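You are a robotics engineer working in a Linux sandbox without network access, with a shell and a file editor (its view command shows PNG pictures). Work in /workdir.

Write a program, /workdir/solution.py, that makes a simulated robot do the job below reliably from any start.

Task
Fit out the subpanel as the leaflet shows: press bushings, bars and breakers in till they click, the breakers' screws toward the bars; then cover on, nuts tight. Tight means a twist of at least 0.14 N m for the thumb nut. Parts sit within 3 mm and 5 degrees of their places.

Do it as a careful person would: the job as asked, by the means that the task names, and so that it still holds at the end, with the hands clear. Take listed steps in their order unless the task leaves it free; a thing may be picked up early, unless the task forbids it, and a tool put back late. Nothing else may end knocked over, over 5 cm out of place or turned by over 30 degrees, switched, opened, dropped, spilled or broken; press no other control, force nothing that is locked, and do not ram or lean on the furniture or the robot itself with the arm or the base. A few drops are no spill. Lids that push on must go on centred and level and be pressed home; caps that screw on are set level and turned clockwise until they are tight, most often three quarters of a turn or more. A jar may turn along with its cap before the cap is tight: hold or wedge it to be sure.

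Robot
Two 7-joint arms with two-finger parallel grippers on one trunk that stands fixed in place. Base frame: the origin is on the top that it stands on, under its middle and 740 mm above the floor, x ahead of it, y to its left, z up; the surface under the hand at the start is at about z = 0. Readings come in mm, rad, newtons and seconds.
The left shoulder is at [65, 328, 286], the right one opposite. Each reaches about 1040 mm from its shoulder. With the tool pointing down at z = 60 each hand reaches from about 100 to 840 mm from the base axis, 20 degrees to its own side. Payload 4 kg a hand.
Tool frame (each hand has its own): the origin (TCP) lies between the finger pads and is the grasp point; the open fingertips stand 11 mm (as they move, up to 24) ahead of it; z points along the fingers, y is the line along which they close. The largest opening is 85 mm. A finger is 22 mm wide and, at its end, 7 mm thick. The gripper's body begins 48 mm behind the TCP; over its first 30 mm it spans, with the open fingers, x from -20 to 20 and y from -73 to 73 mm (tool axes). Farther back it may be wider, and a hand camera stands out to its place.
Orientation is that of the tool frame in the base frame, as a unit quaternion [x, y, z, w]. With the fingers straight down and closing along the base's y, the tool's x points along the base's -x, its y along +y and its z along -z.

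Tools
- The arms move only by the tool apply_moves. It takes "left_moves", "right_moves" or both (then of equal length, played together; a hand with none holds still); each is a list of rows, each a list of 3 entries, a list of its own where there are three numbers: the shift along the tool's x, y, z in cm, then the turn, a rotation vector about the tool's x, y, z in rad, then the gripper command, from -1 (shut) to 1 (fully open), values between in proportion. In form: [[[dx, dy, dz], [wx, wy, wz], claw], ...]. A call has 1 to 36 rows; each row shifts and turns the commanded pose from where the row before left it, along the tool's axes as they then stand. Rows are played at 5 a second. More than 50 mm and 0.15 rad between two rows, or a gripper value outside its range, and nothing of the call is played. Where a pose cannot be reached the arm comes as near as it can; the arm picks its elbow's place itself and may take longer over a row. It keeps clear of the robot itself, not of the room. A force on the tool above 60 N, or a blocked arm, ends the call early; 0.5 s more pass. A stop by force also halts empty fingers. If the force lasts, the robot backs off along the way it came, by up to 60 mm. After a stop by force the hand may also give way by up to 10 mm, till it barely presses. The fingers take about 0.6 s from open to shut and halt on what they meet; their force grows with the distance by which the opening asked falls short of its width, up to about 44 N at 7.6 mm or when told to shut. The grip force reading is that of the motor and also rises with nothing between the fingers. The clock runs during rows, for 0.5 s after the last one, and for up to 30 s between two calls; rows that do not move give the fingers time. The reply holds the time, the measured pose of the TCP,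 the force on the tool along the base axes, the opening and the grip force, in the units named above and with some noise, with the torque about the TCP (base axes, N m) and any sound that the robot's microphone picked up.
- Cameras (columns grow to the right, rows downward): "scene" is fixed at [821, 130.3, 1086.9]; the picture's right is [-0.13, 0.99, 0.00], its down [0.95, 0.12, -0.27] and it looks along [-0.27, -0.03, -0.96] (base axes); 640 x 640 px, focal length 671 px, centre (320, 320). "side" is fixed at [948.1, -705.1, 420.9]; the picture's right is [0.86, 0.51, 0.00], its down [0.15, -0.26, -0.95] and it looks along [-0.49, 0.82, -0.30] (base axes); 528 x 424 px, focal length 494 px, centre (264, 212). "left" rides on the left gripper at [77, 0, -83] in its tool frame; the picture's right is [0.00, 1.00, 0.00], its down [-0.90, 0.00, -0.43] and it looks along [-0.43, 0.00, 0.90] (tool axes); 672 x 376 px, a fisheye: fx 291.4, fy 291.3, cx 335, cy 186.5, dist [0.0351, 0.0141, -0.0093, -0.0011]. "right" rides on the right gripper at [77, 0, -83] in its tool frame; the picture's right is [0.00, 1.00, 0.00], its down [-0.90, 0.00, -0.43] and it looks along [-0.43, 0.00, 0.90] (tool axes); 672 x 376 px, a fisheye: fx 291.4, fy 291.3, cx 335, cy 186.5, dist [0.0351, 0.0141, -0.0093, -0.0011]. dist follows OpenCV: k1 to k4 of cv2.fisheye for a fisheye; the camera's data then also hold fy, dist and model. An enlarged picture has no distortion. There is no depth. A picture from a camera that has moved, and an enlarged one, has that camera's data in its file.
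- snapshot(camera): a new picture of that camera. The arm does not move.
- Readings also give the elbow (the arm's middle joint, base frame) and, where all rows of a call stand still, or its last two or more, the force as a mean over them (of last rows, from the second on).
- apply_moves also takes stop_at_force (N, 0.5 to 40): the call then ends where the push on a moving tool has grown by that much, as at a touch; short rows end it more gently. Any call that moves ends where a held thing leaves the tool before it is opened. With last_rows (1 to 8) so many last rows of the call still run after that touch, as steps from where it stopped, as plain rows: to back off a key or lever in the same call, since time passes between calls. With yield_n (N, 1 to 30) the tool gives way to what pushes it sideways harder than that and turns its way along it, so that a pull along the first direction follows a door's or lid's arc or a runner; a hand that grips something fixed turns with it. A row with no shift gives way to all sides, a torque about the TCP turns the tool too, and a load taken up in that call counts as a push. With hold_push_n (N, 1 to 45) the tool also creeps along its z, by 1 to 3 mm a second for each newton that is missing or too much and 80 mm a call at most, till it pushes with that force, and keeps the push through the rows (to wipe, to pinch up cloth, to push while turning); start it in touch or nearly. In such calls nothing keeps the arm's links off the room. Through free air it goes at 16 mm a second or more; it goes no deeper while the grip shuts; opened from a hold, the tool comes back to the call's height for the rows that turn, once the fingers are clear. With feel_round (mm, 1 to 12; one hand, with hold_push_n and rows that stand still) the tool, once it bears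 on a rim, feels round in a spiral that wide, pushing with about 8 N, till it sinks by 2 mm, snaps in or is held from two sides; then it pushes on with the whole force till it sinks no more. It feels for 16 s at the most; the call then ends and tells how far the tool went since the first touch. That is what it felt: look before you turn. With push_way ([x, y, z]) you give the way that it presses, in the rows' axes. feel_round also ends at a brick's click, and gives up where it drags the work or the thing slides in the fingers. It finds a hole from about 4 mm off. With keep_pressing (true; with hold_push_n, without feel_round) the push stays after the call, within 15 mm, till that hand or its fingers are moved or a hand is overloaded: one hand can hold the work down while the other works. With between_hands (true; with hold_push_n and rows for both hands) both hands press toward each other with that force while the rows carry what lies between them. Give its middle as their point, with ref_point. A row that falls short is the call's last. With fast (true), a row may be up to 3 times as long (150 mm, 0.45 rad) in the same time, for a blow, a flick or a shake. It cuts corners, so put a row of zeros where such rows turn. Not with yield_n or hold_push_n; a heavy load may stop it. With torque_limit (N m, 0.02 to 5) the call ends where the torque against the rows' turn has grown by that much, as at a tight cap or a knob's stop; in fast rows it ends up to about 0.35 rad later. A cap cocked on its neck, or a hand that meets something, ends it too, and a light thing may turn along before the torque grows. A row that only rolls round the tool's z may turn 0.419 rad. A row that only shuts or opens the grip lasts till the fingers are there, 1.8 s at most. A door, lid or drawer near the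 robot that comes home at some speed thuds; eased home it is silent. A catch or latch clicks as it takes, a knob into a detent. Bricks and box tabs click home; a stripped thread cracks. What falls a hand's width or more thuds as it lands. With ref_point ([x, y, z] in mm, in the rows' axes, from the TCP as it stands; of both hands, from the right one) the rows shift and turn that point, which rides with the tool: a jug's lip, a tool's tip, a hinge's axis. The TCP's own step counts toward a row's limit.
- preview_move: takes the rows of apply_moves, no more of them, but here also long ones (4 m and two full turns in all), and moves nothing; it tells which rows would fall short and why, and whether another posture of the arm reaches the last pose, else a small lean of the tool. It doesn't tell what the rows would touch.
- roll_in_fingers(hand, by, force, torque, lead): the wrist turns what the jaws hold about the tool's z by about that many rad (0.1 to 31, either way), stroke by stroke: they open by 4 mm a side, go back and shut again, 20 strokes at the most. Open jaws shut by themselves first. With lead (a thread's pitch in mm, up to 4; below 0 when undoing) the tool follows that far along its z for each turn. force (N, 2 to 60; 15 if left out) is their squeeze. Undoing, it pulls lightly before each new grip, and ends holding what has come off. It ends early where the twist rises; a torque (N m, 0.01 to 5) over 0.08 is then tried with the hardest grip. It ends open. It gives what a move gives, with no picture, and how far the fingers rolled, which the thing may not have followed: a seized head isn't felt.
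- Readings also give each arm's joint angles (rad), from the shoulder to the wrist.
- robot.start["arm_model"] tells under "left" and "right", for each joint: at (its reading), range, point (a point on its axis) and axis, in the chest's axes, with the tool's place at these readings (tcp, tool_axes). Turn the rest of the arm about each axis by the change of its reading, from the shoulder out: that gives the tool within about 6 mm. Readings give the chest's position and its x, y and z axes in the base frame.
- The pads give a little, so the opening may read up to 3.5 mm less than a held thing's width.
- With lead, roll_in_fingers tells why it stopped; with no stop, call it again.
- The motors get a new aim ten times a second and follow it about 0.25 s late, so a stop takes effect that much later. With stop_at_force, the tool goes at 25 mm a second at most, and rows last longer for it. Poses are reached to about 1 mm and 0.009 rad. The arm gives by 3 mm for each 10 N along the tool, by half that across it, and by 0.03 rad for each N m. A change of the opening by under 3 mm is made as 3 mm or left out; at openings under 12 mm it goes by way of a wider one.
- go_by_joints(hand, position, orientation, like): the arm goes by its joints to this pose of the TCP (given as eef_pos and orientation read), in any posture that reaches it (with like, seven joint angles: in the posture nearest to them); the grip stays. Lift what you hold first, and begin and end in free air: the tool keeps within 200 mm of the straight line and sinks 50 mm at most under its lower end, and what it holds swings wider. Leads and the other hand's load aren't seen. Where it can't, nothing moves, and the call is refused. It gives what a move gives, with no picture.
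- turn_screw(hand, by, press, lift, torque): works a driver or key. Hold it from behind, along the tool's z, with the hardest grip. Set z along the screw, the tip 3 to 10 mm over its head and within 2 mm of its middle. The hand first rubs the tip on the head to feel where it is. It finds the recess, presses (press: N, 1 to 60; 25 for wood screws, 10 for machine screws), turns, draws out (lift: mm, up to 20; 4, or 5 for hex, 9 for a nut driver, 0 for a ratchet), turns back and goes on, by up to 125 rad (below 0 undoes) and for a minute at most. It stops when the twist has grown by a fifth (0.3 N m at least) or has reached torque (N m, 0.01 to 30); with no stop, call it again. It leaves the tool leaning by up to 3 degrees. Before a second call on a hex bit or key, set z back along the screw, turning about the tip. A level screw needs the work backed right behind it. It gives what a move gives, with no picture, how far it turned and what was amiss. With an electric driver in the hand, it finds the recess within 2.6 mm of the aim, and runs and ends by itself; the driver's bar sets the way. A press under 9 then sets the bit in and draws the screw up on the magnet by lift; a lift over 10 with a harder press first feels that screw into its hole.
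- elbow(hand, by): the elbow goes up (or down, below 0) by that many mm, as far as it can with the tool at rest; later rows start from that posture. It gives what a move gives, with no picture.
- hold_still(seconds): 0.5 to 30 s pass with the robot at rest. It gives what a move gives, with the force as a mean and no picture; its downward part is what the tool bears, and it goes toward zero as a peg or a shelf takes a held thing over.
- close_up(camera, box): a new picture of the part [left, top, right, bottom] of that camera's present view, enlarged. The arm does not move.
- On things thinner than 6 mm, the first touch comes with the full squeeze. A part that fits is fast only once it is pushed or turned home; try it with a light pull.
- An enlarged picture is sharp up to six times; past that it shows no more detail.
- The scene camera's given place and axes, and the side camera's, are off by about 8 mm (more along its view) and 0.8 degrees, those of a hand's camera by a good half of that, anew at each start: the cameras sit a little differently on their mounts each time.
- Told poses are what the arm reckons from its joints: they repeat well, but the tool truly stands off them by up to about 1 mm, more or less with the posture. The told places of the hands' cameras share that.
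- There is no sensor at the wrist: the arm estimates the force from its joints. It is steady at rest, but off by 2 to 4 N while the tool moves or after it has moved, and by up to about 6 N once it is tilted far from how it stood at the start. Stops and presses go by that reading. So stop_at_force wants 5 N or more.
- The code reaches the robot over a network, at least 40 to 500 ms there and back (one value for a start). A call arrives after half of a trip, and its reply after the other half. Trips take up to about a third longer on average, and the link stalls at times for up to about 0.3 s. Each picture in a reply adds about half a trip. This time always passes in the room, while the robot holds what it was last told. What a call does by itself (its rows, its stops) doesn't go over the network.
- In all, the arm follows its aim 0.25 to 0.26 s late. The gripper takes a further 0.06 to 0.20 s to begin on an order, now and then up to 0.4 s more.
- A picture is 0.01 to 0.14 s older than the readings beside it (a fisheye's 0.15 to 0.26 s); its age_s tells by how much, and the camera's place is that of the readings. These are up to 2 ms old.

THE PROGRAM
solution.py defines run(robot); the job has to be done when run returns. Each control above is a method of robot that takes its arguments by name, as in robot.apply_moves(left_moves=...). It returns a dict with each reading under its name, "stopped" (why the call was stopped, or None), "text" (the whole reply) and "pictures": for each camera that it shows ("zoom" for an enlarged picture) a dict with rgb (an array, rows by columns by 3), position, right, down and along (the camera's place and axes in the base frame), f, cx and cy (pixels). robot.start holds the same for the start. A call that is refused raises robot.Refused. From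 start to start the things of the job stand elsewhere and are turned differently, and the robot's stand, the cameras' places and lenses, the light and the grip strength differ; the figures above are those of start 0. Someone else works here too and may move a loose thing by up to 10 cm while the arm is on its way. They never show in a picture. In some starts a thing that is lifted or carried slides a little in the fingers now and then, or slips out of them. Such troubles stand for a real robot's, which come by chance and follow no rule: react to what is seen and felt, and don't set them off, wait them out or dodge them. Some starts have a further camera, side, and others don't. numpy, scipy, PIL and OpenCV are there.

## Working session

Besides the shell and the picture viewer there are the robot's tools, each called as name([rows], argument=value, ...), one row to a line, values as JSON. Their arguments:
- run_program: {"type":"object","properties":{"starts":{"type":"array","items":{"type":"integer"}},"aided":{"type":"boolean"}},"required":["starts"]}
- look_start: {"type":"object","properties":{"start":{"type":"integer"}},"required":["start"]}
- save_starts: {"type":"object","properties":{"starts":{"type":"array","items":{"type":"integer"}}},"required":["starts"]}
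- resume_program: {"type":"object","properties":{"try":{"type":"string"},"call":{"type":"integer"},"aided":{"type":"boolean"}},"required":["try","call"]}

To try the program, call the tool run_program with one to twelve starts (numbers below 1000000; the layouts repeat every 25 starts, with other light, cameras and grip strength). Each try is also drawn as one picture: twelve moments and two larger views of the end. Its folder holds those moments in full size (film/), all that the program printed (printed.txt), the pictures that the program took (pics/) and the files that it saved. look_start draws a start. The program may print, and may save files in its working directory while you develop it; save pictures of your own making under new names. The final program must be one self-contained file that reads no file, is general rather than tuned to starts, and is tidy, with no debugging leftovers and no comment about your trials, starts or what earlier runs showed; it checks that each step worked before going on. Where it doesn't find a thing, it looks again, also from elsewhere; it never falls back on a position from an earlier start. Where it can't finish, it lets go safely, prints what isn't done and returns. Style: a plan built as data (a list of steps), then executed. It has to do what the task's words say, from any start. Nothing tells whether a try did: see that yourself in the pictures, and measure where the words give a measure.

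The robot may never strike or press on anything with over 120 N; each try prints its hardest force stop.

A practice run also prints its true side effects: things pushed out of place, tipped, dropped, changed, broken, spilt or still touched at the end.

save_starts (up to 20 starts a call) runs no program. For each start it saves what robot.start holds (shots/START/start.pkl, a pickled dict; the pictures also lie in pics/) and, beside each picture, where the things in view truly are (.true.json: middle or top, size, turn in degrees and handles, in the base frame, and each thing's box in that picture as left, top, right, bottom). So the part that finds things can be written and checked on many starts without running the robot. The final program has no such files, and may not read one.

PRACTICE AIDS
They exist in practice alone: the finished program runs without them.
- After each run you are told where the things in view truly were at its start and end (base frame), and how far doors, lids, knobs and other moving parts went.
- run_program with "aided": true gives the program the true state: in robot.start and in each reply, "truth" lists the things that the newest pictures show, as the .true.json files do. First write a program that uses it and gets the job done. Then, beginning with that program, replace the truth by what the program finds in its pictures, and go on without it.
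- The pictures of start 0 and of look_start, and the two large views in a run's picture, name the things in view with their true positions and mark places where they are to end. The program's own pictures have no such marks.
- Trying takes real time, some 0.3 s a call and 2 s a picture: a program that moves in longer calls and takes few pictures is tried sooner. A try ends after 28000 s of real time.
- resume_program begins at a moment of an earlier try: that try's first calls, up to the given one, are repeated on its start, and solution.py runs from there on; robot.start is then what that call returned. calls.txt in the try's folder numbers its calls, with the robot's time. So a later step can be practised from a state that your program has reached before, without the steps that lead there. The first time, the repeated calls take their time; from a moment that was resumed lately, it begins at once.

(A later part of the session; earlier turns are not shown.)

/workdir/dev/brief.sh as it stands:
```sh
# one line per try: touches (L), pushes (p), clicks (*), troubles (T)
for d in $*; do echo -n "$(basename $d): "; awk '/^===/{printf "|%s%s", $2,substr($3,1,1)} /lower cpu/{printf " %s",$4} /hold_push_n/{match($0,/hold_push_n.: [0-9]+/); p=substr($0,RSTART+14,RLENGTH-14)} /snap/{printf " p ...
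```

run_program(starts=[47,48,49,25,26,29,30,31,32,27,41,45], aided=true)

```text
start 47: the program ran to its end; ended at 1456 s after 625 calls; force stops 0; side effects: none; picture: runs/024_start47/film.png
truly, at the start (base frame, mm): subpanel cover middle [250.0, -182.0, 36.0], turned 135.0 degrees; cable bushing middle [438.0, -225.0, 22.0], turned -49.0 degrees; cable bushing middle [402.0, -263.0, 22.0], turned -171.0 degrees; cable bushing middle [516.0, -127.0, 22.0], turned 62.0 degrees; neutral terminal bar middle [714.0, 39.0, 21.0], turned 14.0 degrees; ground terminal bar middle [808.0, 70.0, 7.0], turned 33.0 degrees; double breaker middle [597.0, 258.0, 47.0], turned 45.0 degrees; grey single breaker middle [541.0, 202.0, 47.0], turned 45.0 degrees; black single breaker middle [677.0, 296.0, 16.0], turned 38.0 degrees; black single breaker middle [502.0, 163.0, 47.0], turned 45.0 degrees; white single breaker middle [590.0, 74.0, 47.0], turned 45.0 degrees; grey single breaker middle [648.0, 181.0, 26.0], turned -135.0 degrees; black single breaker middle [629.0, 113.0, 47.0], turned 45.0 degrees; thumb nut middle [687.0, 108.0, 20.0], turned -138.0 degrees; thumb nut middle [557.0, -33.0, 20.0], turned -49.0 degrees; leaflet middle [295.0, 246.0, 133.0], turned 45.0 degrees
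truly, at the end (base frame, mm): subpanel cover middle [414.0, 9.0, 80.0], turned 45.0 degrees; cable bushing middle [356.0, 48.0, 24.0], turned -6.0 degrees; cable bushing middle [398.0, 90.0, 24.0], turned -157.0 degrees; cable bushing middle [313.0, 5.0, 24.0], turned -41.0 degrees; neutral terminal bar middle [441.0, -60.0, 32.0], turned 45.0 degrees; ground terminal bar middle [512.0, 10.0, 32.0], turned 45.0 degrees; double breaker middle [360.0, -44.0, 59.0], turned 45.0 degrees; grey single breaker middle [387.0, -17.0, 59.0], turned 45.0 degrees; black single breaker middle [477.0, 72.0, 59.0], turned 45.0 degrees; black single breaker middle [405.0, 1.0, 59.0], turned 45.0 degrees; white single breaker middle [441.0, 37.0, 59.0], turned 45.0 degrees; grey single breaker middle [459.0, 55.0, 59.0], turned 45.0 degrees; black single breaker middle [423.0, 19.0, 59.0], turned 45.0 degrees; thumb nut middle [433.0, 144.0, 77.0], turned -149.0 degrees; thumb nut middle [395.0, -124.0, 77.0], turned -64.0 degrees
truly, parts that move: flat sample box inner wall turns from 90 (shut) to 0 (open) degrees: 0 at the start, 0 to 0 on the way, 0 at the end
633 #366 15 A breaker in slot 5: the 15 A breaker did not click
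742 #434 20 A breaker in slot 7: the left hand shut to 0.0 mm, not on the 20 A breaker
1456 #625 The subpanel is fitted out.

start 48: the program ran to its end; ended at 1470 s after 648 calls; force stops 0; side effects: none; picture: runs/024_start48/film.png
truly, at the start (base frame, mm): subpanel cover middle [250.0, -182.0, 36.0], turned 135.0 degrees; cable bushing middle [405.0, -280.0, 22.0], turned -64.0 degrees; cable bushing middle [677.0, 16.0, 22.0], turned 11.0 degrees; cable bushing middle [482.0, -182.0, 22.0], turned 86.0 degrees; neutral terminal bar middle [639.0, -41.0, 21.0], turned -58.0 degrees; ground terminal bar middle [765.0, 200.0, 7.0], turned 146.0 degrees; double breaker middle [597.0, 258.0, 47.0], turned 45.0 degrees; grey single breaker middle [518.0, 192.0, 26.0], turned -13.0 degrees; black single breaker middle [686.0, 160.0, 26.0], turned 67.0 degrees; black single breaker middle [520.0, 312.0, 22.0], turned 135.0 degrees; white single breaker middle [655.0, 62.0, 26.0], turned 119.0 degrees; grey single breaker middle [736.0, 278.0, 12.0], turned -60.0 degrees; black single breaker middle [606.0, 134.0, 26.0], turned -132.0 degrees; thumb nut middle [581.0, -5.0, 20.0], turned -107.0 degrees; thumb nut middle [540.0, 126.0, 20.0], turned 152.0 degrees; subpanel box middle [414.0, 11.0, 49.0], turned 45.0 degrees
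truly, at the end (base frame, mm): subpanel cover middle [414.0, 11.0, 80.0], turned 45.0 degrees; cable bushing middle [355.0, 48.0, 24.0], turned -44.0 degrees; cable bushing middle [397.0, 91.0, 24.0], turned -141.0 degrees; cable bushing middle [313.0, 6.0, 24.0], turned 99.0 degrees; neutral terminal bar middle [441.0, -59.0, 32.0], turned 45.0 degrees; ground terminal bar middle [512.0, 12.0, 32.0], turned 46.0 degrees; double breaker middle [360.0, -43.0, 59.0], turned 45.0 degrees; grey single breaker middle [387.0, -16.0, 59.0], turned 45.0 degrees; black single breaker middle [405.0, 2.0, 59.0], turned 45.0 degrees; black single breaker middle [423.0, 20.0, 59.0], turned 45.0 degrees; white single breaker middle [441.0, 38.0, 59.0], turned 45.0 degrees; grey single breaker middle [458.0, 56.0, 59.0], turned 45.0 degrees; black single breaker middle [476.0, 74.0, 59.0], turned 45.0 degrees; thumb nut middle [396.0, -123.0, 77.0], turned -128.0 degrees; thumb nut middle [432.0, 145.0, 77.0], turned 130.0 degrees
822 #467 20 A breaker in slot 7: the left hand did not get to the 20 A breaker: stopped in row 7 (left hand): the force on the tool changed
1470 #648 The subpanel is fitted out.

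start 49: the program ran to its end; ended at 1445 s after 602 calls; force stops 0; side effects: none; picture: runs/024_start49/film.png
truly, at the start (base frame, mm): subpanel cover middle [455.0, -302.0, 36.0], turned -180.0 degrees; cable bushing middle [628.0, -205.0, 22.0], turned 142.0 degrees; cable bushing middle [569.0, -83.0, 22.0], turned -128.0 degrees; cable bushing middle [610.0, -30.0, 22.0], turned 90.0 degrees; neutral terminal bar middle [632.0, 163.0, 21.0], turned 17.0 degrees; ground terminal bar middle [666.0, 241.0, 7.0], turned 90.0 degrees; double breaker middle [390.0, 255.0, 47.0], turned 90.0 degrees; grey single breaker middle [390.0, 175.0, 47.0], turned 90.0 degrees; black single breaker middle [426.0, 353.0, 18.0], turned 63.0 degrees; black single breaker middle [390.0, 120.0, 47.0], turned 90.0 degrees; white single breaker middle [515.0, 120.0, 47.0], turned 90.0 degrees; grey single breaker middle [535.0, 344.0, 12.0], turned 131.0 degrees; black single breaker middle [515.0, 175.0, 47.0], turned 90.0 degrees; thumb nut middle [576.0, 102.0, 20.0], turned -97.0 degrees; thumb nut middle [570.0, 219.0, 20.0], turned -166.0 degrees; subpanel box middle [435.0, -50.0, 49.0], turned 90.0 degrees
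truly, at the end (base frame, mm): subpanel cover middle [436.0, -51.0, 80.0], turned 90.0 degrees; cable bushing middle [368.0, -5.0, 24.0], turned -156.0 degrees; cable bushing middle [368.0, -65.0, 24.0], turned -132.0 degrees; cable bushing middle [368.0, -125.0, 24.0], turned 23.0 degrees; neutral terminal bar middle [505.0, -80.0, 32.0], turned -90.0 degrees; ground terminal bar middle [504.0, 20.0, 32.0], turned -90.0 degrees; double breaker middle [436.0, -126.0, 59.0], turned 90.0 degrees; grey single breaker middle [436.0, -88.0, 59.0], turned 90.0 degrees; black single breaker middle [435.0, 39.0, 59.0], turned 90.0 degrees; black single breaker middle [436.0, -37.0, 59.0], turned 90.0 degrees; white single breaker middle [436.0, -12.0, 59.0], turned 90.0 degrees; grey single breaker middle [435.0, 13.0, 59.0], turned 90.0 degrees; black single breaker middle [436.0, -63.0, 59.0], turned 90.0 degrees; thumb nut middle [518.0, -158.0, 77.0], turned -109.0 degrees; thumb nut middle [353.0, 58.0, 77.0], turned -180.0 degrees
974 #535 thumb nut 1: the left hand shut to 0.0 mm, not on the nut
1445 #602 The subpanel is fitted out.

start 25: the program ran to its end; ended at 372 s after 211 calls; force stops 0; side effects: panel neutral is still touched; picture: runs/024_start25/film.png
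truly, at the start (base frame, mm): subpanel cover middle [455.0, -202.0, 36.0], turned 180.0 degrees; cable bushing middle [627.0, -117.0, 22.0], turned 78.0 degrees; cable bushing middle [610.0, 10.0, 22.0], turned 90.0 degrees; cable bushing middle [621.0, -38.0, 22.0], turned 8.0 degrees; neutral terminal bar middle [610.0, 255.0, 25.0], turned 90.0 degrees; ground terminal bar middle [648.0, 372.0, 21.0], turned -142.0 degrees; double breaker middle [390.0, 355.0, 47.0], turned 90.0 degrees; grey single breaker middle [287.0, 309.0, 20.0], turned 180.0 degrees; black single breaker middle [515.0, 330.0, 47.0], turned 90.0 degrees; black single breaker middle [390.0, 220.0, 47.0], turned 90.0 degrees; white single breaker middle [515.0, 220.0, 47.0], turned 90.0 degrees; grey single breaker middle [497.0, 467.0, 12.0], turned -31.0 degrees; black single breaker middle [515.0, 275.0, 47.0], turned 90.0 degrees; thumb nut middle [603.0, 79.0, 20.0], turned -168.0 degrees; thumb nut middle [610.0, 177.0, 20.0], turned 90.0 degrees; leaflet middle [181.0, -25.0, 133.0], turned 88.0 degrees
truly, at the end (base frame, mm): subpanel cover middle [455.0, -202.0, 36.0], turned 180.0 degrees; cable bushing middle [367.0, 35.0, 24.0], turned 139.0 degrees; cable bushing middle [367.0, -25.0, 24.0], turned 24.0 degrees; cable bushing middle [367.0, 95.0, 24.0], turned 66.0 degrees; neutral terminal bar middle [598.0, 105.0, 192.0], turned 101.0 degrees; ground terminal bar middle [648.0, 372.0, 21.0], turned -142.0 degrees; double breaker middle [390.0, 355.0, 47.0], turned 90.0 degrees; grey single breaker middle [287.0, 309.0, 20.0], turned 180.0 degrees; black single breaker middle [515.0, 330.0, 47.0], turned 90.0 degrees; black single breaker middle [390.0, 220.0, 47.0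], turned 90.0 degrees; white single breaker middle [515.0, 220.0, 47.0], turned 90.0 degrees; grey single breaker middle [497.0, 467.0, 12.0], turned -31.0 degrees; black single breaker middle [515.0, 275.0, 47.0], turned 90.0 degrees; thumb nut middle [603.0, 79.0, 20.0], turned -168.0 degrees; thumb nut middle [610.0, 177.0, 20.0], turned 90.0 degrees; subpanel board middle [485.0, 50.0, 13.0], turned 90.0 degrees
341 #183 neutral bar: the right hand did not get to the neutral bar: None
352 #189 neutral bar: there is no room to lay the neutral bar down
353 #190 neutral bar: there is no room to lay the neutral bar down
354 #191 neutral bar: there is no room to lay the neutral bar down
355 #192 neutral bar: there is no room to lay the neutral bar down
356 #193 neutral bar: there is no room to lay the neutral bar down
357 #194 neutral bar: there is no room to lay the neutral bar down
358 #195 neutral bar: there is no room to lay the neutral bar down
358 #196 neutral bar: there is no room to lay the neutral bar down
359 #197 neutral bar: there is no room to lay the neutral bar down
360 #198 neutral bar: there is no room to lay the neutral bar down
361 #199 neutral bar: there is no room to lay the neutral bar down
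362 #200 taking the hands clear: there is no room to lay the neutral bar down
363 #201 taking the hands clear: there is no room to lay the neutral bar down
364 #202 taking the hands clear: there is no room to lay the neutral bar down
365 #203 taking the hands clear: there is no room to lay the neutral bar down
366 #204 taking the hands clear: there is no room to lay the neutral bar down
367 #205 taking the hands clear: there is no room to lay the neutral bar down
367 #206 taking the hands clear: there is no room to lay the neutral bar down
368 #207 taking the hands clear: there is no room to lay the neutral bar down
369 #208 taking the hands clear: there is no room to lay the neutral bar down
370 #209 taking the hands clear: there is no room to lay the neutral bar down
371 #210 taking the hands clear: there is no room to lay the neutral bar down
372 #211 taking the hands clear: there is no room to lay the neutral bar down
372 #211 Not done: neutral bar, ground bar, 60 A breaker in slot 1, 20 A breaker in slot 3, 15 A breaker in slot 4, 15 A breaker in slot 5,

start 26: the program ran to its end; ended at 1967 s after 790 calls; force stops 0; side effects: none; picture: runs/024_start26/film.png
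truly, at the start (base frame, mm): subpanel cover middle [606.0, -175.0, 36.0], turned -135.0 degrees; cable bushing middle [656.0, 22.0, 22.0], turned -87.0 degrees; cable bushing middle [703.0, -33.0, 22.0], turned 50.0 degrees; cable bushing middle [472.0, 123.0, 22.0], turned -147.0 degrees; neutral terminal bar middle [392.0, 258.0, 25.0], turned 135.0 degrees; ground terminal bar middle [251.0, 375.0, 7.0], turned 24.0 degrees; double breaker middle [166.0, 173.0, 47.0], turned 135.0 degrees; grey single breaker middle [223.0, 117.0, 47.0], turned 135.0 degrees; black single breaker middle [272.0, 244.0, 47.0], turned 135.0 degrees; black single breaker middle [262.0, 78.0, 47.0], turned 135.0 degrees; white single breaker middle [350.0, 166.0, 47.0], turned 135.0 degrees; grey single breaker middle [207.0, 310.0, 23.0], turned 135.0 degrees; black single breaker middle [311.0, 205.0, 47.0], turned 135.0 degrees; thumb nut middle [518.0, 149.0, 20.0], turned 131.0 degrees; thumb nut middle [448.0, 203.0, 20.0], turned 135.0 degrees; leaflet middle [287.0, -253.0, 133.0], turned 132.0 degrees
truly, at the end (base frame, mm): subpanel cover middle [415.0, -9.0, 80.0], turned -45.0 degrees; cable bushing middle [377.0, -68.0, 24.0], turned -96.0 degrees; cable bushing middle [334.0, -26.0, 24.0], turned -8.0 degrees; cable bushing middle [419.0, -111.0, 24.0], turned -156.0 degrees; neutral terminal bar middle [484.0, 18.0, 32.0], turned -45.0 degrees; ground terminal bar middle [413.0, 89.0, 32.0], turned 135.0 degrees; double breaker middle [468.0, -63.0, 59.0], turned 135.0 degrees; grey single breaker middle [441.0, -36.0, 59.0], turned 135.0 degrees; black single breaker middle [351.0, 53.0, 59.0], turned 135.0 degrees; black single breaker middle [423.0, -18.0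, 59.0], turned 135.0 degrees; white single breaker middle [387.0, 17.0, 59.0], turned 135.0 degrees; grey single breaker middle [369.0, 35.0, 59.0], turned 135.0 degrees; black single breaker middle [405.0, -1.0, 59.0], turned 135.0 degrees; thumb nut middle [548.0, -28.0, 77.0], turned 116.0 degrees; thumb nut middle [280.0, 9.0, 77.0], turned 114.0 degrees
330 #160 neutral bar: the left hand shut to 0.0 mm, not on the neutral bar
416 #190 neutral bar: the left hand shut to 0.0 mm, not on the neutral bar
507 #222 neutral bar: the left hand shut to 0.0 mm, not on the neutral bar
682 #270 neutral bar: stopped in row 19 (left hand): the held thing left the tool; the commanded pose is now the measured one
910 #397 60 A breaker in slot 1: the 60 A breaker has slipped in the right hand
1221 #574 20 A breaker in slot 7: the 20 A breaker lies otherwise than it seemed
1404 #658 15 A breaker in slot 8: stopped in row 4 (right hand): the held thing left the tool; the commanded pose is now the measured one
1966 #790 The subpanel is fitted out.

start 29: the program ran to its end; ended at 1584 s after 642 calls; force stops 0; side effects: none; picture: runs/024_start29/film.png
truly, at the start (base frame, mm): subpanel cover middle [455.0, -202.0, 36.0], turned 180.0 degrees; cable bushing middle [573.0, -39.0, 22.0], turned -95.0 degrees; cable bushing middle [597.0, 120.0, 22.0], turned -180.0 degrees; cable bushing middle [618.0, 32.0, 22.0], turned 64.0 degrees; neutral terminal bar middle [630.0, 336.0, 21.0], turned 169.0 degrees; ground terminal bar middle [665.0, 421.0, 7.0], turned 180.0 degrees; double breaker middle [390.0, 355.0, 47.0], turned 90.0 degrees; grey single breaker middle [419.0, 226.0, 26.0], turned 74.0 degrees; black single breaker middle [427.0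, 439.0, 19.0], turned 75.0 degrees; black single breaker middle [292.0, 322.0, 21.0], turned 180.0 degrees; white single breaker middle [515.0, 220.0, 47.0], turned 90.0 degrees; grey single breaker middle [501.0, 432.0, 21.0], turned 90.0 degrees; black single breaker middle [512.0, 321.0, 26.0], turned -74.0 degrees; thumb nut middle [628.0, -30.0, 20.0], turned 2.0 degrees; thumb nut middle [610.0, 177.0, 20.0], turned 90.0 degrees; subpanel box middle [435.0, 50.0, 49.0], turned 90.0 degrees
truly, at the end (base frame, mm): subpanel cover middle [435.0, 50.0, 80.0], turned -90.0 degrees; cable bushing middle [367.0, 35.0, 24.0], turned -79.0 degrees; cable bushing middle [367.0, 95.0, 24.0], turned 179.0 degrees; cable bushing middle [367.0, -25.0, 24.0], turned -14.0 degrees; neutral terminal bar middle [504.0, 20.0, 32.0], turned 90.0 degrees; ground terminal bar middle [504.0, 120.0, 32.0], turned -90.0 degrees; double breaker middle [435.0, -26.0, 59.0], turned 90.0 degrees; grey single breaker middle [435.0, 114.0, 59.0], turned 90.0 degrees; black single breaker middle [435.0, 63.0, 59.0], turned 90.0 degrees; black single breaker middle [435.0, 139.0, 59.0], turned 90.0 degrees; white single breaker middle [435.0, 88.0, 59.0], turned 90.0 degrees; grey single breaker middle [435.0, 12.0, 59.0], turned 90.0 degrees; black single breaker middle [435.0, 37.0, 59.0], turned 90.0 degrees; thumb nut middle [517.0, -58.0, 77.0], turned -14.0 degrees; thumb nut middle [353.0, 158.0, 77.0], turned 69.0 degrees; scrap tray middle [300.0, 495.0, 13.0], turned 90.0 degrees
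139 #53 bushing 1: the left hand shut to 0.0 mm, not on the bushing
1584 #642 The subpanel is fitted out.

start 30: the program ran to its end; ended at 1809 s after 797 calls; force stops 0; side effects: none; picture: runs/024_start30/film.png
truly, at the start (base frame, mm): subpanel cover middle [250.0, -182.0, 36.0], turned 135.0 degrees; cable bushing middle [587.0, -3.0, 22.0], turned 5.0 degrees; cable bushing middle [537.0, -149.0, 22.0], turned -65.0 degrees; cable bushing middle [529.0, -74.0, 22.0], turned -90.0 degrees; neutral terminal bar middle [743.0, 108.0, 21.0], turned -134.0 degrees; ground terminal bar middle [841.0, 112.0, 11.0], turned -89.0 degrees; double breaker middle [584.0, 265.0, 39.0], turned -39.0 degrees; grey single breaker middle [508.0, 232.0, 26.0], turned -166.0 degrees; black single breaker middle [753.0, 241.0, 12.0], turned 59.0 degrees; black single breaker middle [502.0, 163.0, 47.0], turned 45.0 degrees; white single breaker middle [649.0, 68.0, 26.0], turned 36.0 degrees; grey single breaker middle [695.0, 211.0, 26.0], turned -116.0 degrees; black single breaker middle [566.0, 168.0, 26.0], turned -70.0 degrees; thumb nut middle [475.0, -127.0, 20.0], turned 53.0 degrees; thumb nut middle [646.0, -19.0, 20.0], turned 102.0 degrees; leaflet middle [292.0, 243.0, 133.0], turned 45.0 degrees
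truly, at the end (base frame, mm): subpanel cover middle [414.0, 10.0, 80.0], turned 45.0 degrees; cable bushing middle [313.0, 6.0, 24.0], turned -23.0 degrees; cable bushing middle [398.0, 91.0, 24.0], turned 158.0 degrees; cable bushing middle [355.0, 48.0, 24.0], turned -113.0 degrees; neutral terminal bar middle [441.0, -59.0, 32.0], turned 45.0 degrees; ground terminal bar middle [512.0, 11.0, 32.0], turned -135.0 degrees; double breaker middle [360.0, -43.0, 59.0], turned 45.0 degrees; grey single breaker middle [459.0, 56.0, 59.0], turned 45.0 degrees; black single breaker middle [477.0, 73.0, 59.0], turned 45.0 degrees; black single breaker middle [405.0, 2.0, 59.0], turned 45.0 degrees; white single breaker middle [441.0, 38.0, 59.0], turned 45.0 degrees; grey single breaker middle [387.0, -16.0, 59.0], turned 45.0 degrees; black single breaker middle [423.0, 20.0, 59.0], turned 45.0 degrees; thumb nut middle [432.0, 145.0, 77.0], turned 32.0 degrees; thumb nut middle [395.0, -124.0, 77.0], turned 80.0 degrees
641 #352 20 A breaker in slot 3: the left hand did not get to the 20 A breaker: stopped in row 6 (left hand): the force on the tool changed
845 #469 15 A breaker in slot 5: stopped in row 4 (left hand): the held thing left the tool; the commanded pose is now the measured one
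917 #497 15 A breaker in slot 5: stopped in row 5 (left hand): the held thing left the tool; the commanded pose is now the measured one
1809 #797 The subpanel is fitted out.

start 31: the program ran to its end; ended at 1351 s after 634 calls; force stops 0; side effects: none; picture: runs/024_start31/film.png
truly, at the start (base frame, mm): subpanel cover middle [455.0, -202.0, 36.0], turned 180.0 degrees; cable bushing middle [610.0, -50.0, 22.0], turned 90.0 degrees; cable bushing middle [610.0, 10.0, 22.0], turned 90.0 degrees; cable bushing middle [610.0, 70.0, 22.0], turned 90.0 degrees; neutral terminal bar middle [610.0, 255.0, 25.0], turned 90.0 degrees; ground terminal bar middle [674.0, 127.0, 14.0], turned 120.0 degrees; double breaker middle [390.0, 355.0, 47.0], turned 90.0 degrees; grey single breaker middle [390.0, 275.0, 47.0], turned 90.0 degrees; black single breaker middle [528.0, 400.0, 26.0], turned 98.0 degrees; black single breaker middle [305.0, 322.0, 24.0], turned 180.0 degrees; white single breaker middle [515.0, 220.0, 47.0], turned 90.0 degrees; grey single breaker middle [426.0, 443.0, 16.0], turned 115.0 degrees; black single breaker middle [515.0, 275.0, 47.0], turned 90.0 degrees; thumb nut middle [610.0, 125.0, 20.0], turned 90.0 degrees; thumb nut middle [610.0, 177.0, 20.0], turned 90.0 degrees; subpanel box middle [435.0, 50.0, 49.0], turned 90.0 degrees
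truly, at the end (base frame, mm): subpanel cover middle [436.0, 50.0, 80.0], turned -90.0 degrees; cable bushing middle [367.0, 35.0, 24.0], turned 156.0 degrees; cable bushing middle [367.0, 95.0, 24.0], turned 156.0 degrees; cable bushing middle [367.0, -25.0, 24.0], turned 66.0 degrees; neutral terminal bar middle [504.0, 20.0, 32.0], turned 90.0 degrees; ground terminal bar middle [504.0, 120.0, 32.0], turned 90.0 degrees; double breaker middle [435.0, -27.0, 59.0], turned 90.0 degrees; grey single breaker middle [435.0, 12.0, 59.0], turned 90.0 degrees; black single breaker middle [435.0, 62.0, 59.0], turned 90.0 degrees; black single breaker middle [435.0, 139.0, 59.0], turned 90.0 degrees; white single breaker middle [435.0, 88.0, 59.0], turned 90.0 degrees; grey single breaker middle [435.0, 113.0, 59.0], turned 90.0 degrees; black single breaker middle [435.0, 37.0, 59.0], turned 90.0 degrees; thumb nut middle [517.0, -58.0, 77.0], turned 78.0 degrees; thumb nut middle [353.0, 158.0, 77.0], turned 71.0 degrees; scrap tray middle [300.0, 495.0, 13.0], turned 90.0 degrees
204 #108 bushing 2: the right hand shut to 0.0 mm, not on the bushing
1351 #634 The subpanel is fitted out.

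start 32: the program ran to its end; ended at 1420 s after 572 calls; force stops 0; side effects: none; picture: runs/024_start32/film.png
truly, at the start (base frame, mm): subpanel cover middle [455.0, -202.0, 36.0], turned -180.0 degrees; cable bushing middle [614.0, -35.0, 22.0], turned -91.0 degrees; cable bushing middle [626.0, -151.0, 22.0], turned 177.0 degrees; cable bushing middle [632.0, 99.0, 22.0], turned 41.0 degrees; neutral terminal bar middle [610.0, 255.0, 25.0], turned 90.0 degrees; ground terminal bar middle [664.0, 254.0, 17.0], turned 156.0 degrees; double breaker middle [390.0, 355.0, 47.0], turned 90.0 degrees; grey single breaker middle [325.0, 293.0, 26.0], turned 177.0 degrees; black single breaker middle [515.0, 330.0, 47.0], turned 90.0 degrees; black single breaker middle [390.0, 220.0, 47.0], turned 90.0 degrees; white single breaker middle [515.0, 220.0, 47.0], turned 90.0 degrees; grey single breaker middle [414.0, 454.0, 18.0], turned 86.0 degrees; black single breaker middle [515.0, 275.0, 47.0], turned 90.0 degrees; thumb nut middle [579.0, 133.0, 20.0], turned 180.0 degrees; thumb nut middle [610.0, 177.0, 20.0], turned 90.0 degrees; subpanel box middle [435.0, 50.0, 49.0], turned 90.0 degrees
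truly, at the end (base frame, mm): subpanel cover middle [436.0, 49.0, 80.0], turned -90.0 degrees; cable bushing middle [367.0, 35.0, 24.0], turned -37.0 degrees; cable bushing middle [367.0, -25.0, 24.0], turned -115.0 degrees; cable bushing middle [367.0, 95.0, 24.0], turned -23.0 degrees; neutral terminal bar middle [504.0, 20.0, 32.0], turned 90.0 degrees; ground terminal bar middle [504.0, 120.0, 32.0], turned 90.0 degrees; double breaker middle [435.0, -26.0, 59.0], turned 90.0 degrees; grey single breaker middle [435.0, 12.0, 59.0], turned 90.0 degrees; black single breaker middle [435.0, 37.0, 59.0], turned 90.0 degrees; black single breaker middle [435.0, 139.0, 59.0], turned 90.0 degrees; white single breaker middle [435.0, 88.0, 59.0], turned 90.0 degrees; grey single breaker middle [435.0, 113.0, 59.0], turned 90.0 degrees; black single breaker middle [435.0, 63.0, 59.0], turned 90.0 degrees; thumb nut middle [517.0, -58.0, 77.0], turned 164.0 degrees; thumb nut middle [353.0, 158.0, 77.0], turned 72.0 degrees; scrap tray middle [300.0, 495.0, 13.0], turned 90.0 degrees
1420 #572 The subpanel is fitted out.

start 27: the program ran to its end; ended at 1496 s after 667 calls; force stops 0; side effects: none; picture: runs/024_start27/film.png
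truly, at the start (base frame, mm): subpanel cover middle [285.0, -146.0, 36.0], turned 135.0 degrees; cable bushing middle [499.0, -174.0, 22.0], turned -77.0 degrees; cable bushing middle [656.0, -1.0, 22.0], turned -36.0 degrees; cable bushing middle [410.0, -244.0, 22.0], turned -30.0 degrees; neutral terminal bar middle [743.0, 60.0, 21.0], turned -178.0 degrees; ground terminal bar middle [804.0, 169.0, 21.0], turned -161.0 degrees; double breaker middle [633.0, 294.0, 47.0], turned 45.0 degrees; grey single breaker middle [555.0, 350.0, 21.0], turned 135.0 degrees; black single breaker middle [760.0, 275.0, 21.0], turned 45.0 degrees; black single breaker middle [537.0, 198.0, 47.0], turned 45.0 degrees; white single breaker middle [599.0, 119.0, 26.0], turned 50.0 degrees; grey single breaker middle [685.0, 338.0, 21.0], turned 45.0 degrees; black single breaker middle [697.0, 193.0, 26.0], turned -111.0 degrees; thumb nut middle [549.0, -45.0, 20.0], turned -62.0 degrees; thumb nut middle [598.0, -18.0, 20.0], turned -19.0 degrees; subpanel box middle [449.0, 46.0, 49.0], turned 45.0 degrees
truly, at the end (base frame, mm): subpanel cover middle [450.0, 47.0, 80.0], turned 45.0 degrees; cable bushing middle [348.0, 41.0, 24.0], turned -53.0 degrees; cable bushing middle [433.0, 126.0, 24.0], turned -22.0 degrees; cable bushing middle [391.0, 84.0, 24.0], turned -23.0 degrees; neutral terminal bar middle [477.0, -24.0, 32.0], turned 45.0 degrees; ground terminal bar middle [548.0, 47.0, 32.0], turned 45.0 degrees; double breaker middle [396.0, -7.0, 59.0], turned 45.0 degrees; grey single breaker middle [494.0, 91.0, 59.0], turned 45.0 degrees; black single breaker middle [512.0, 109.0, 59.0], turned 45.0 degrees; black single breaker middle [440.0, 37.0, 59.0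], turned 45.0 degrees; white single breaker middle [476.0, 73.0, 59.0], turned 45.0 degrees; grey single breaker middle [422.0, 20.0, 59.0], turned 45.0 degrees; black single breaker middle [458.0, 55.0, 59.0], turned 45.0 degrees; thumb nut middle [431.0, -88.0, 77.0], turned -75.0 degrees; thumb nut middle [468.0, 181.0, 77.0], turned -38.0 degrees
393 #214 ground bar: the left hand shut to 0.0 mm, not on the ground bar
1496 #667 The subpanel is fitted out.

start 41: the program ran to its end; ended at 1684 s after 642 calls; force stops 0; side effects: none; picture: runs/024_start41/film.png
truly, at the start (base frame, mm): subpanel cover middle [250.0, -182.0, 36.0], turned 135.0 degrees; cable bushing middle [459.0, -156.0, 22.0], turned 176.0 degrees; cable bushing middle [523.0, -144.0, 22.0], turned 81.0 degrees; cable bushing middle [457.0, -226.0, 22.0], turned 150.0 degrees; neutral terminal bar middle [676.0, 65.0, 21.0], turned -133.0 degrees; ground terminal bar middle [791.0, 199.0, 7.0], turned -37.0 degrees; double breaker middle [598.0, 258.0, 47.0], turned 45.0 degrees; grey single breaker middle [516.0, 313.0, 22.0], turned 135.0 degrees; black single breaker middle [632.0, 164.0, 26.0], turned -38.0 degrees; black single breaker middle [534.0, 152.0, 26.0], turned 177.0 degrees; white single breaker middle [590.0, 74.0, 47.0], turned 45.0 degrees; grey single breaker middle [707.0, 191.0, 47.0], turned 45.0 degrees; black single breaker middle [703.0, 295.0, 12.0], turned 37.0 degrees; thumb nut middle [632.0, -44.0, 20.0], turned -114.0 degrees; thumb nut middle [712.0, 30.0, 20.0], turned 12.0 degrees; leaflet middle [241.0, 195.0, 133.0], turned 46.0 degrees
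truly, at the end (base frame, mm): subpanel cover middle [414.0, 10.0, 80.0], turned 44.0 degrees; cable bushing middle [398.0, 90.0, 24.0], turned -168.0 degrees; cable bushing middle [313.0, 6.0, 24.0], turned 95.0 degrees; cable bushing middle [356.0, 48.0, 24.0], turned 85.0 degrees; neutral terminal bar middle [441.0, -60.0, 32.0], turned 45.0 degrees; ground terminal bar middle [512.0, 10.0, 32.0], turned 45.0 degrees; double breaker middle [360.0, -43.0, 59.0], turned 45.0 degrees; grey single breaker middle [459.0, 55.0, 59.0], turned 45.0 degrees; black single breaker middle [423.0, 19.0, 59.0], turned 45.0 degrees; black single breaker middle [477.0, 73.0, 59.0], turned 45.0 degrees; white single breaker middle [441.0, 37.0, 59.0], turned 44.0 degrees; grey single breaker middle [387.0, -17.0, 59.0], turned 45.0 degrees; black single breaker middle [405.0, 1.0, 59.0], turned 45.0 degrees; thumb nut middle [433.0, 144.0, 77.0], turned -130.0 degrees; thumb nut middle [395.0, -124.0, 77.0], turned 1.0 degrees
146 #52 bushing 1: the right hand shut to 0.0 mm, not on the bushing
1684 #642 The subpanel is fitted out.

start 45: the program ran to its end; ended at 1546 s after 611 calls; force stops 0; side effects: none; picture: runs/024_start45/film.png
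truly, at the start (base frame, mm): subpanel cover middle [455.0, -302.0, 36.0], turned -180.0 degrees; cable bushing middle [611.0, -225.0, 22.0], turned -159.0 degrees; cable bushing middle [619.0, -129.0, 22.0], turned -179.0 degrees; cable bushing middle [610.0, -30.0, 22.0], turned 90.0 degrees; neutral terminal bar middle [610.0, 155.0, 25.0], turned 90.0 degrees; ground terminal bar middle [560.0, 261.0, 21.0], turned -156.0 degrees; double breaker middle [390.0, 255.0, 47.0], turned 90.0 degrees; grey single breaker middle [318.0, 200.0, 26.0], turned -179.0 degrees; black single breaker middle [414.0, 345.0, 19.0], turned 61.0 degrees; black single breaker middle [359.0, 130.0, 26.0], turned -85.0 degrees; white single breaker middle [515.0, 120.0, 47.0], turned 90.0 degrees; grey single breaker middle [485.0, 328.0, 21.0], turned 91.0 degrees; black single breaker middle [515.0, 175.0, 47.0], turned 90.0 degrees; thumb nut middle [610.0, 25.0, 20.0], turned 90.0 degrees; thumb nut middle [571.0, 69.0, 20.0], turned 28.0 degrees; subpanel box middle [435.0, -50.0, 49.0], turned 90.0 degrees
truly, at the end (base frame, mm): subpanel cover middle [435.0, -49.0, 80.0], turned -90.0 degrees; cable bushing middle [367.0, -65.0, 24.0], turned -145.0 degrees; cable bushing middle [367.0, -125.0, 24.0], turned -113.0 degrees; cable bushing middle [367.0, -5.0, 24.0], turned 156.0 degrees; neutral terminal bar middle [504.0, -80.0, 32.0], turned 90.0 degrees; ground terminal bar middle [504.0, 20.0, 32.0], turned 90.0 degrees; double breaker middle [435.0, -126.0, 59.0], turned 90.0 degrees; grey single breaker middle [435.0, 13.0, 59.0], turned 90.0 degrees; black single breaker middle [435.0, 39.0, 59.0], turned 90.0 degrees; black single breaker middle [435.0, -37.0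, 59.0], turned 90.0 degrees; white single breaker middle [435.0, -12.0, 59.0], turned 90.0 degrees; grey single breaker middle [435.0, -88.0, 59.0], turned 90.0 degrees; black single breaker middle [435.0, -63.0, 59.0], turned 90.0 degrees; thumb nut middle [517.0, -158.0, 77.0], turned 73.0 degrees; thumb nut middle [353.0, 58.0, 77.0], turned 9.0 degrees
619 #313 15 A breaker in slot 4: stopped in row 4 (left hand): the held thing left the tool; the commanded pose is now the measured one
836 #432 20 A breaker in slot 7: the right hand shut to 0.0 mm, not on the 20 A breaker
1546 #611 The subpanel is fitted out.
```

```bash
cd /workdir; bash dev/brief.sh runs/024_*; sed -n '/=== neutral bar/,/#191/p' runs/024_start25/log.txt | cut -c1-260
```

```text
024_start25: |bushing1 1.2 p24*|bushing2 1.5 (True) p30*|bushing3 1.2 p24*|neutralb T T T T T T T T T T T T T T T T T T T T T T T T T
024_start26: |bushing1 3.2 p15*|bushing2 1.2 p24*|bushing3 2.2 p24*|neutralb T|neutralb T|neutralb T|neutralb T|neutralb 3.8 p15*|groundb 2.7 p15*|60A T 12.8|60A 0.8 p32*|20A 2.6 p32*|15A 1.4 p15*|15A 1.1 p15*|30A 1.5 p15*|20A T|20A -3.3 2.4 p32*|15A T|15A 1.7 p24*|covera -1.0 (True)|thumbn 3.0 (True)|thumbn 10.1 10.3 10.3 3.8 (True) T
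024_start27: |bushing1 0.8 (True) p30*|bushing2 1.6 (True) p30*|bushing3 1.3 p24*|neutralb 2.2 p32*|groundb T|groundb 2.5 p32*|60A 1.2 p32*|20A 3.0 p24*|15A 1.0 p24*|15A 3.4 p24*|30A 3.4 p24*|20A 3.2 p32*|15A 2.9 p24*|covera -0.6 (True)|thumbn 5.0 (True)|thumbn 4.9 (True) T
024_start29: |bushing1 T|bushing1 2.1 p24*|bushing2 1.1 p15*|bushing3 1.8 (True) p30*|neutralb 2.6 p32*|groundb 1.4 p24*|60A 1.2 p24*|20A 0.9 p24*|15A 1.0 p24*|15A 0.2 p24*|30A 1.4 p32*|20A 0.5 p32*|15A 0.6 p15*|covera -0.1 (True)|thumbn 3.4 (True)|thumbn 9.2 9.3 4.4 (True) T
024_start30: |bushing1 1.1 p24*|bushing2 1.1 (True) p30*|bushing3 0.6 p24*|neutralb 3.4 p32*|groundb 0.9 7.2 7.3 7.2 6.7 2.8 p32*|60A 3.3 p15*|20A T|20A 1.3 p32*|15A 6.3 6.2 3.6 p15*|15A T|15A T|15A 2.4 p24*|30A 3.7 p15*|20A -3.9 3.0 p24*|15A 3.5 p32*|covera -1.2 (True)|thumbn 4.3 (True)|thumbn 4.1 (True) T
024_start31: |bushing1 3.8 4.7 4.6 3.3 (True) p30*|bushing2 T|bushing2 1.8 p24*|bushing3 1.4 p15*|neutralb 1.8 p24*|groundb 3.3 p24*|60A 0.5 p24*|20A 1.3 p24*|15A 3.6 p15*|15A 0.6 p24*|30A 4.3 6.2 3.9 3.9 p15*|20A 0.2 p24*|15A 1.1 p32*|covera -0.0 (True)|thumbn 7.7 9.8 9.7 3.2 (True)|thumbn 11.1 10.9 10.9 4.5 (True) T
024_start32: |bushing1 1.2 p24*|bushing2 p* -0.1|bushing3 0.6 p24*|neutralb 2.4 p32*|groundb 2.4 p32*|60A 0.1 p32*|20A 4.3 p15*|15A 4.4 p15*|15A 1.9 p24*|30A 1.5 p24*|20A -3.9 0.8 p32*|15A 3.5 p24*|covera 1.7 (True)|thumbn 5.2 (True)|thumbn 11.7 11.3 11.0 11.2 10.8 11.2 10.6 10.7 10.7 4.4 (True) T
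024_start41: |bushing1 T|bushing1 1.3 (True) p30*|bushing2 1.7 (True) p30*|bushing3 1.3 p24*|neutralb 1.8 p24*|groundb 2.9 p24*|60A 0.9 p32*|20A 0.8 p24*|15A 3.7 p24*|15A 0.6 p32*|30A 3.6 p24*|20A 0.6 2.2 p32*|15A 3.5 p32*|covera -0.8 (True)|thumbn 4.6 (True)|thumbn -3.3 5.4 (True) T
024_start45: |bushing1 0.6 p24*|bushing2 1.7 p15*|bushing3 1.5 p15*|neutralb 2.5 p24*|groundb 2.9 p24*|60A 0.9 (True) p38*|20A -3.9 1.3 p15*|15A T|15A 3.2 p15*|15A 3.3 p15*|30A 3.0 p24*|20A T|20A 0.3 p24*|15A 2.3 p15*|covera -0.3 (True)|thumbn 4.7 (True)|thumbn 4.2 (True) T
024_start47: |bushing1 0.9 (True) p30*|bushing2 1.9 p15*|bushing3 1.7 (True) p30*|neutralb 3.4 p32*|groundb 2.8 p15*|60A 0.9 p32*|20A 2.4 p24*|15A 1.3 p24*|15A 3.0 (True) T|15A (True) p32*|30A 3.3 p15*|20A T|20A -1.0 p24*|15A 2.9 p24*|covera -0.6 (True)|thumbn 6.0 6.0 (True)|thumbn 5.0 (True) T
024_start48: |bushing1 1.0 p24*|bushing2 0.9 p24*|bushing3 0.8 p24*|neutralb 2.4 p15*|groundb 1.9 p24*|60A 2.9 (True) p38*|20A 2.4 p15*|15A 3.4 p24*|15A 4.2 p15*|30A 3.4 p15*|20A T|20A 0.9 p32*|15A 2.9 p15*|covera -0.9 (True)|thumbn 3.1 (True)|thumbn 5.3 (True) T
024_start49: |bushing1 1.6 (True) p30*|bushing2 1.6 p24*|bushing3 1.8 p24*|neutralb 2.8 p15*|groundb 2.6 p15*|60A 1.0 p32*|20A 2.3 p32*|15A 4.7 4.3 4.9 4.8 5.4 4.5 p15*|15A 4.0 p32*|30A 1.5 p24*|20A 1.4 p15*|15A 0.1 p24*|covera 0.1 (True)|thumbn T|thumbn 3.8 (True)|thumbn 4.8 (True) T
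=== neutral bar at 270 s, #148, real 806
  #149 276 r apply n25  [ 247.2 -719.3  351.8] F [-1.7  0.8  0.2] w 33.9 
  #150 277 r apply n1  [ 247.3 -719.3  351.8] F [-1.7  0.7  0.3] w 33.9 
  #151 278 r apply n1  [ 242.  -720.6  349.9] F [-1.1  0.   0.7] w 33.9 
@151 survey cpu0 missing []
@157 hunt cpu0 
@157 retake cpu0 None
@157 next_pick cpu9 left w14 tilt9 cost9.3 neutra [614. 258.  29.] up[  1   0 -10] yaw-1 s0.67
  #158 293 l apply n16  [614.  307.1 144.3] F [-2.   0.  -0.2] w 30.1 
  #159 294 l apply n1  [613.7 307.6 144.8] F [-1.5  0.1 -0.5] w 30.1 
@159 inspect cpu0 neutra [615. 258.  28.] up[  1   2 -10] yaw0 s0.57 moved [-0.  -0.8  0.7] [-9.9 -1.4 -1.3]
  #161 304 l apply n2  [594.1 311.1 141.3] F [-1.2 -0.7 -0.4] w 30.1 
  #162 305 l apply n2  [605.3 300.2  83.1] F [-1.8 -1.7  1. ] w 30.1 
  #163 305 l apply n1  [604.8 300.1  83. ] F [-2.7 -2.1  0.4] w 30.1 
  #164 306 l apply n1  [604.6 299.2  84.9] F [-1.9 -1.7  0.2] w 30.1 
  #165 308 l apply n7 {'stop_at_force': 10} [611.3 294.1  55.5] F [-1.9 -2.5  1.1] w 30.1 
  #166 310 l apply n1  [611.3 293.9  56.3] F [-2.4 -2.5  2.5] w 12.9 
  #167 311 l apply n4  [610.3 293.3 142.5] F [-0.9 -0.8 -0.9] w 12.9 
  #168 315 l apply n15  [605.9 192.8 159.7] F [-1.  -0.6  0.2] w 12.9 
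  #169 316 l elbow n0 {'by': 300} [605.7 191.9 159.5] F [-0.9 -2.  -1.1] w 12.9 
  #170 319 l apply n8  [595.6 138.6 169.2] F [-1.1 -0.4 -1.3] w 12.9 
  #171 325 r apply n23  [634.4 -91.6 165.7] F [-2.1  3.  -3.3] w 25.9 
  #172 326 r elbow n0 {'by': 300} [634.4 -91.5 165.5] F [-1.2  2.  -2. ] w 25.9 
  #173 328 r apply n3  [595.3  32.7 141.9] F [-2.9  3.2 -3.7] w 25.9 
  #174 329 r apply n1  [595.4  32.5 141.7] F [-2.9  3.2 -3.7] w 25.9 
  #175 330 r apply n1  [596.3  34.7 144.6] F [-3.2  2.6 -3.3] w 25.9 
@175 examine cpu1 s0.55 neutral bar [ 6.9 11.   1.1] [-0.1 -9.1  0.4]
  #177 334 r apply n2  [584.   34.1 137.7] F [-1.9  3.1 -3.3] w 25.9 
@177 examine cpu1 s0.36 neutral bar [ 9.9 -0.4  1.1] [ 1.1 12.1 -0.6]
  #179 336 r apply n2  [585.6  53.7 161.1] F [-2.   3.5 -2.8] w 25.9 
  #180 337 r apply n1  [585.8  53.8 161.6] F [-2.2  3.3 -2.9] w 25.9 
  #181 338 r apply n1  [586.6  52.8 161.9] F [-1.8  3.7 -2.2] w 25.9 
  #182 339 r apply n6 {'stop_at_force': 10} [588.1  77.6 155.7] F [-2.2 -5.8 -2.4] w 25.9 
  #183 341 r apply n2  [585.9  52.7 161.6] F [-1.7  3.9 -3.6] w 25.9 
@167 hand_over TROUBLE the right hand did not get to the neutral bar: None
PRINT neutral bar: the right hand did not get to the neutral bar: None
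  #184 342 r apply n3  [586.2  52.8 221.9] F [-0.6  2.9 -4.8] w 25.9 
  #185 348 r apply n27  [ 242.3 -719.7  353.2] F [-2.   1.3 -0.1] w 25.9 
  #186 349 r apply n1  [ 242.7 -719.4  353. ] F [-1.6  1.3 -0.5] w 25.9 
  #187 350 r apply n1  [ 241.8 -719.6  350.5] F [-1.5  0.4  0.6] w 25.9 
  #188 351 l apply n1  [595.8 138.4 168.7] F [-2.9 -1.3 -1. ] w 12.9 
  #189 352 l apply n4  [595.4 138.1 229.4] F [-0.4  0.  -2.1] w 12.9 
@189 set_down TROUBLE there is no room to lay the neutral bar down
@183 recover TROUBLE there is no room to lay the neutral bar down
PRINT neutral bar: there is no room to lay the neutral bar down
  #190 353 l apply n1  [595.5 138.  229.4] F [-0.2  0.  -2.2] w 12.9 
@190 set_down TROUBLE there is no room to lay the neutral bar down
@189 recover TROUBLE there is no room to lay the neutral bar down
PRINT neutral bar: there is no room to lay the neutral bar down
  #191 354 l apply n1  [595.5 138.  229.4] F [-0.2  0.2 -2.1] w 12.9 
```

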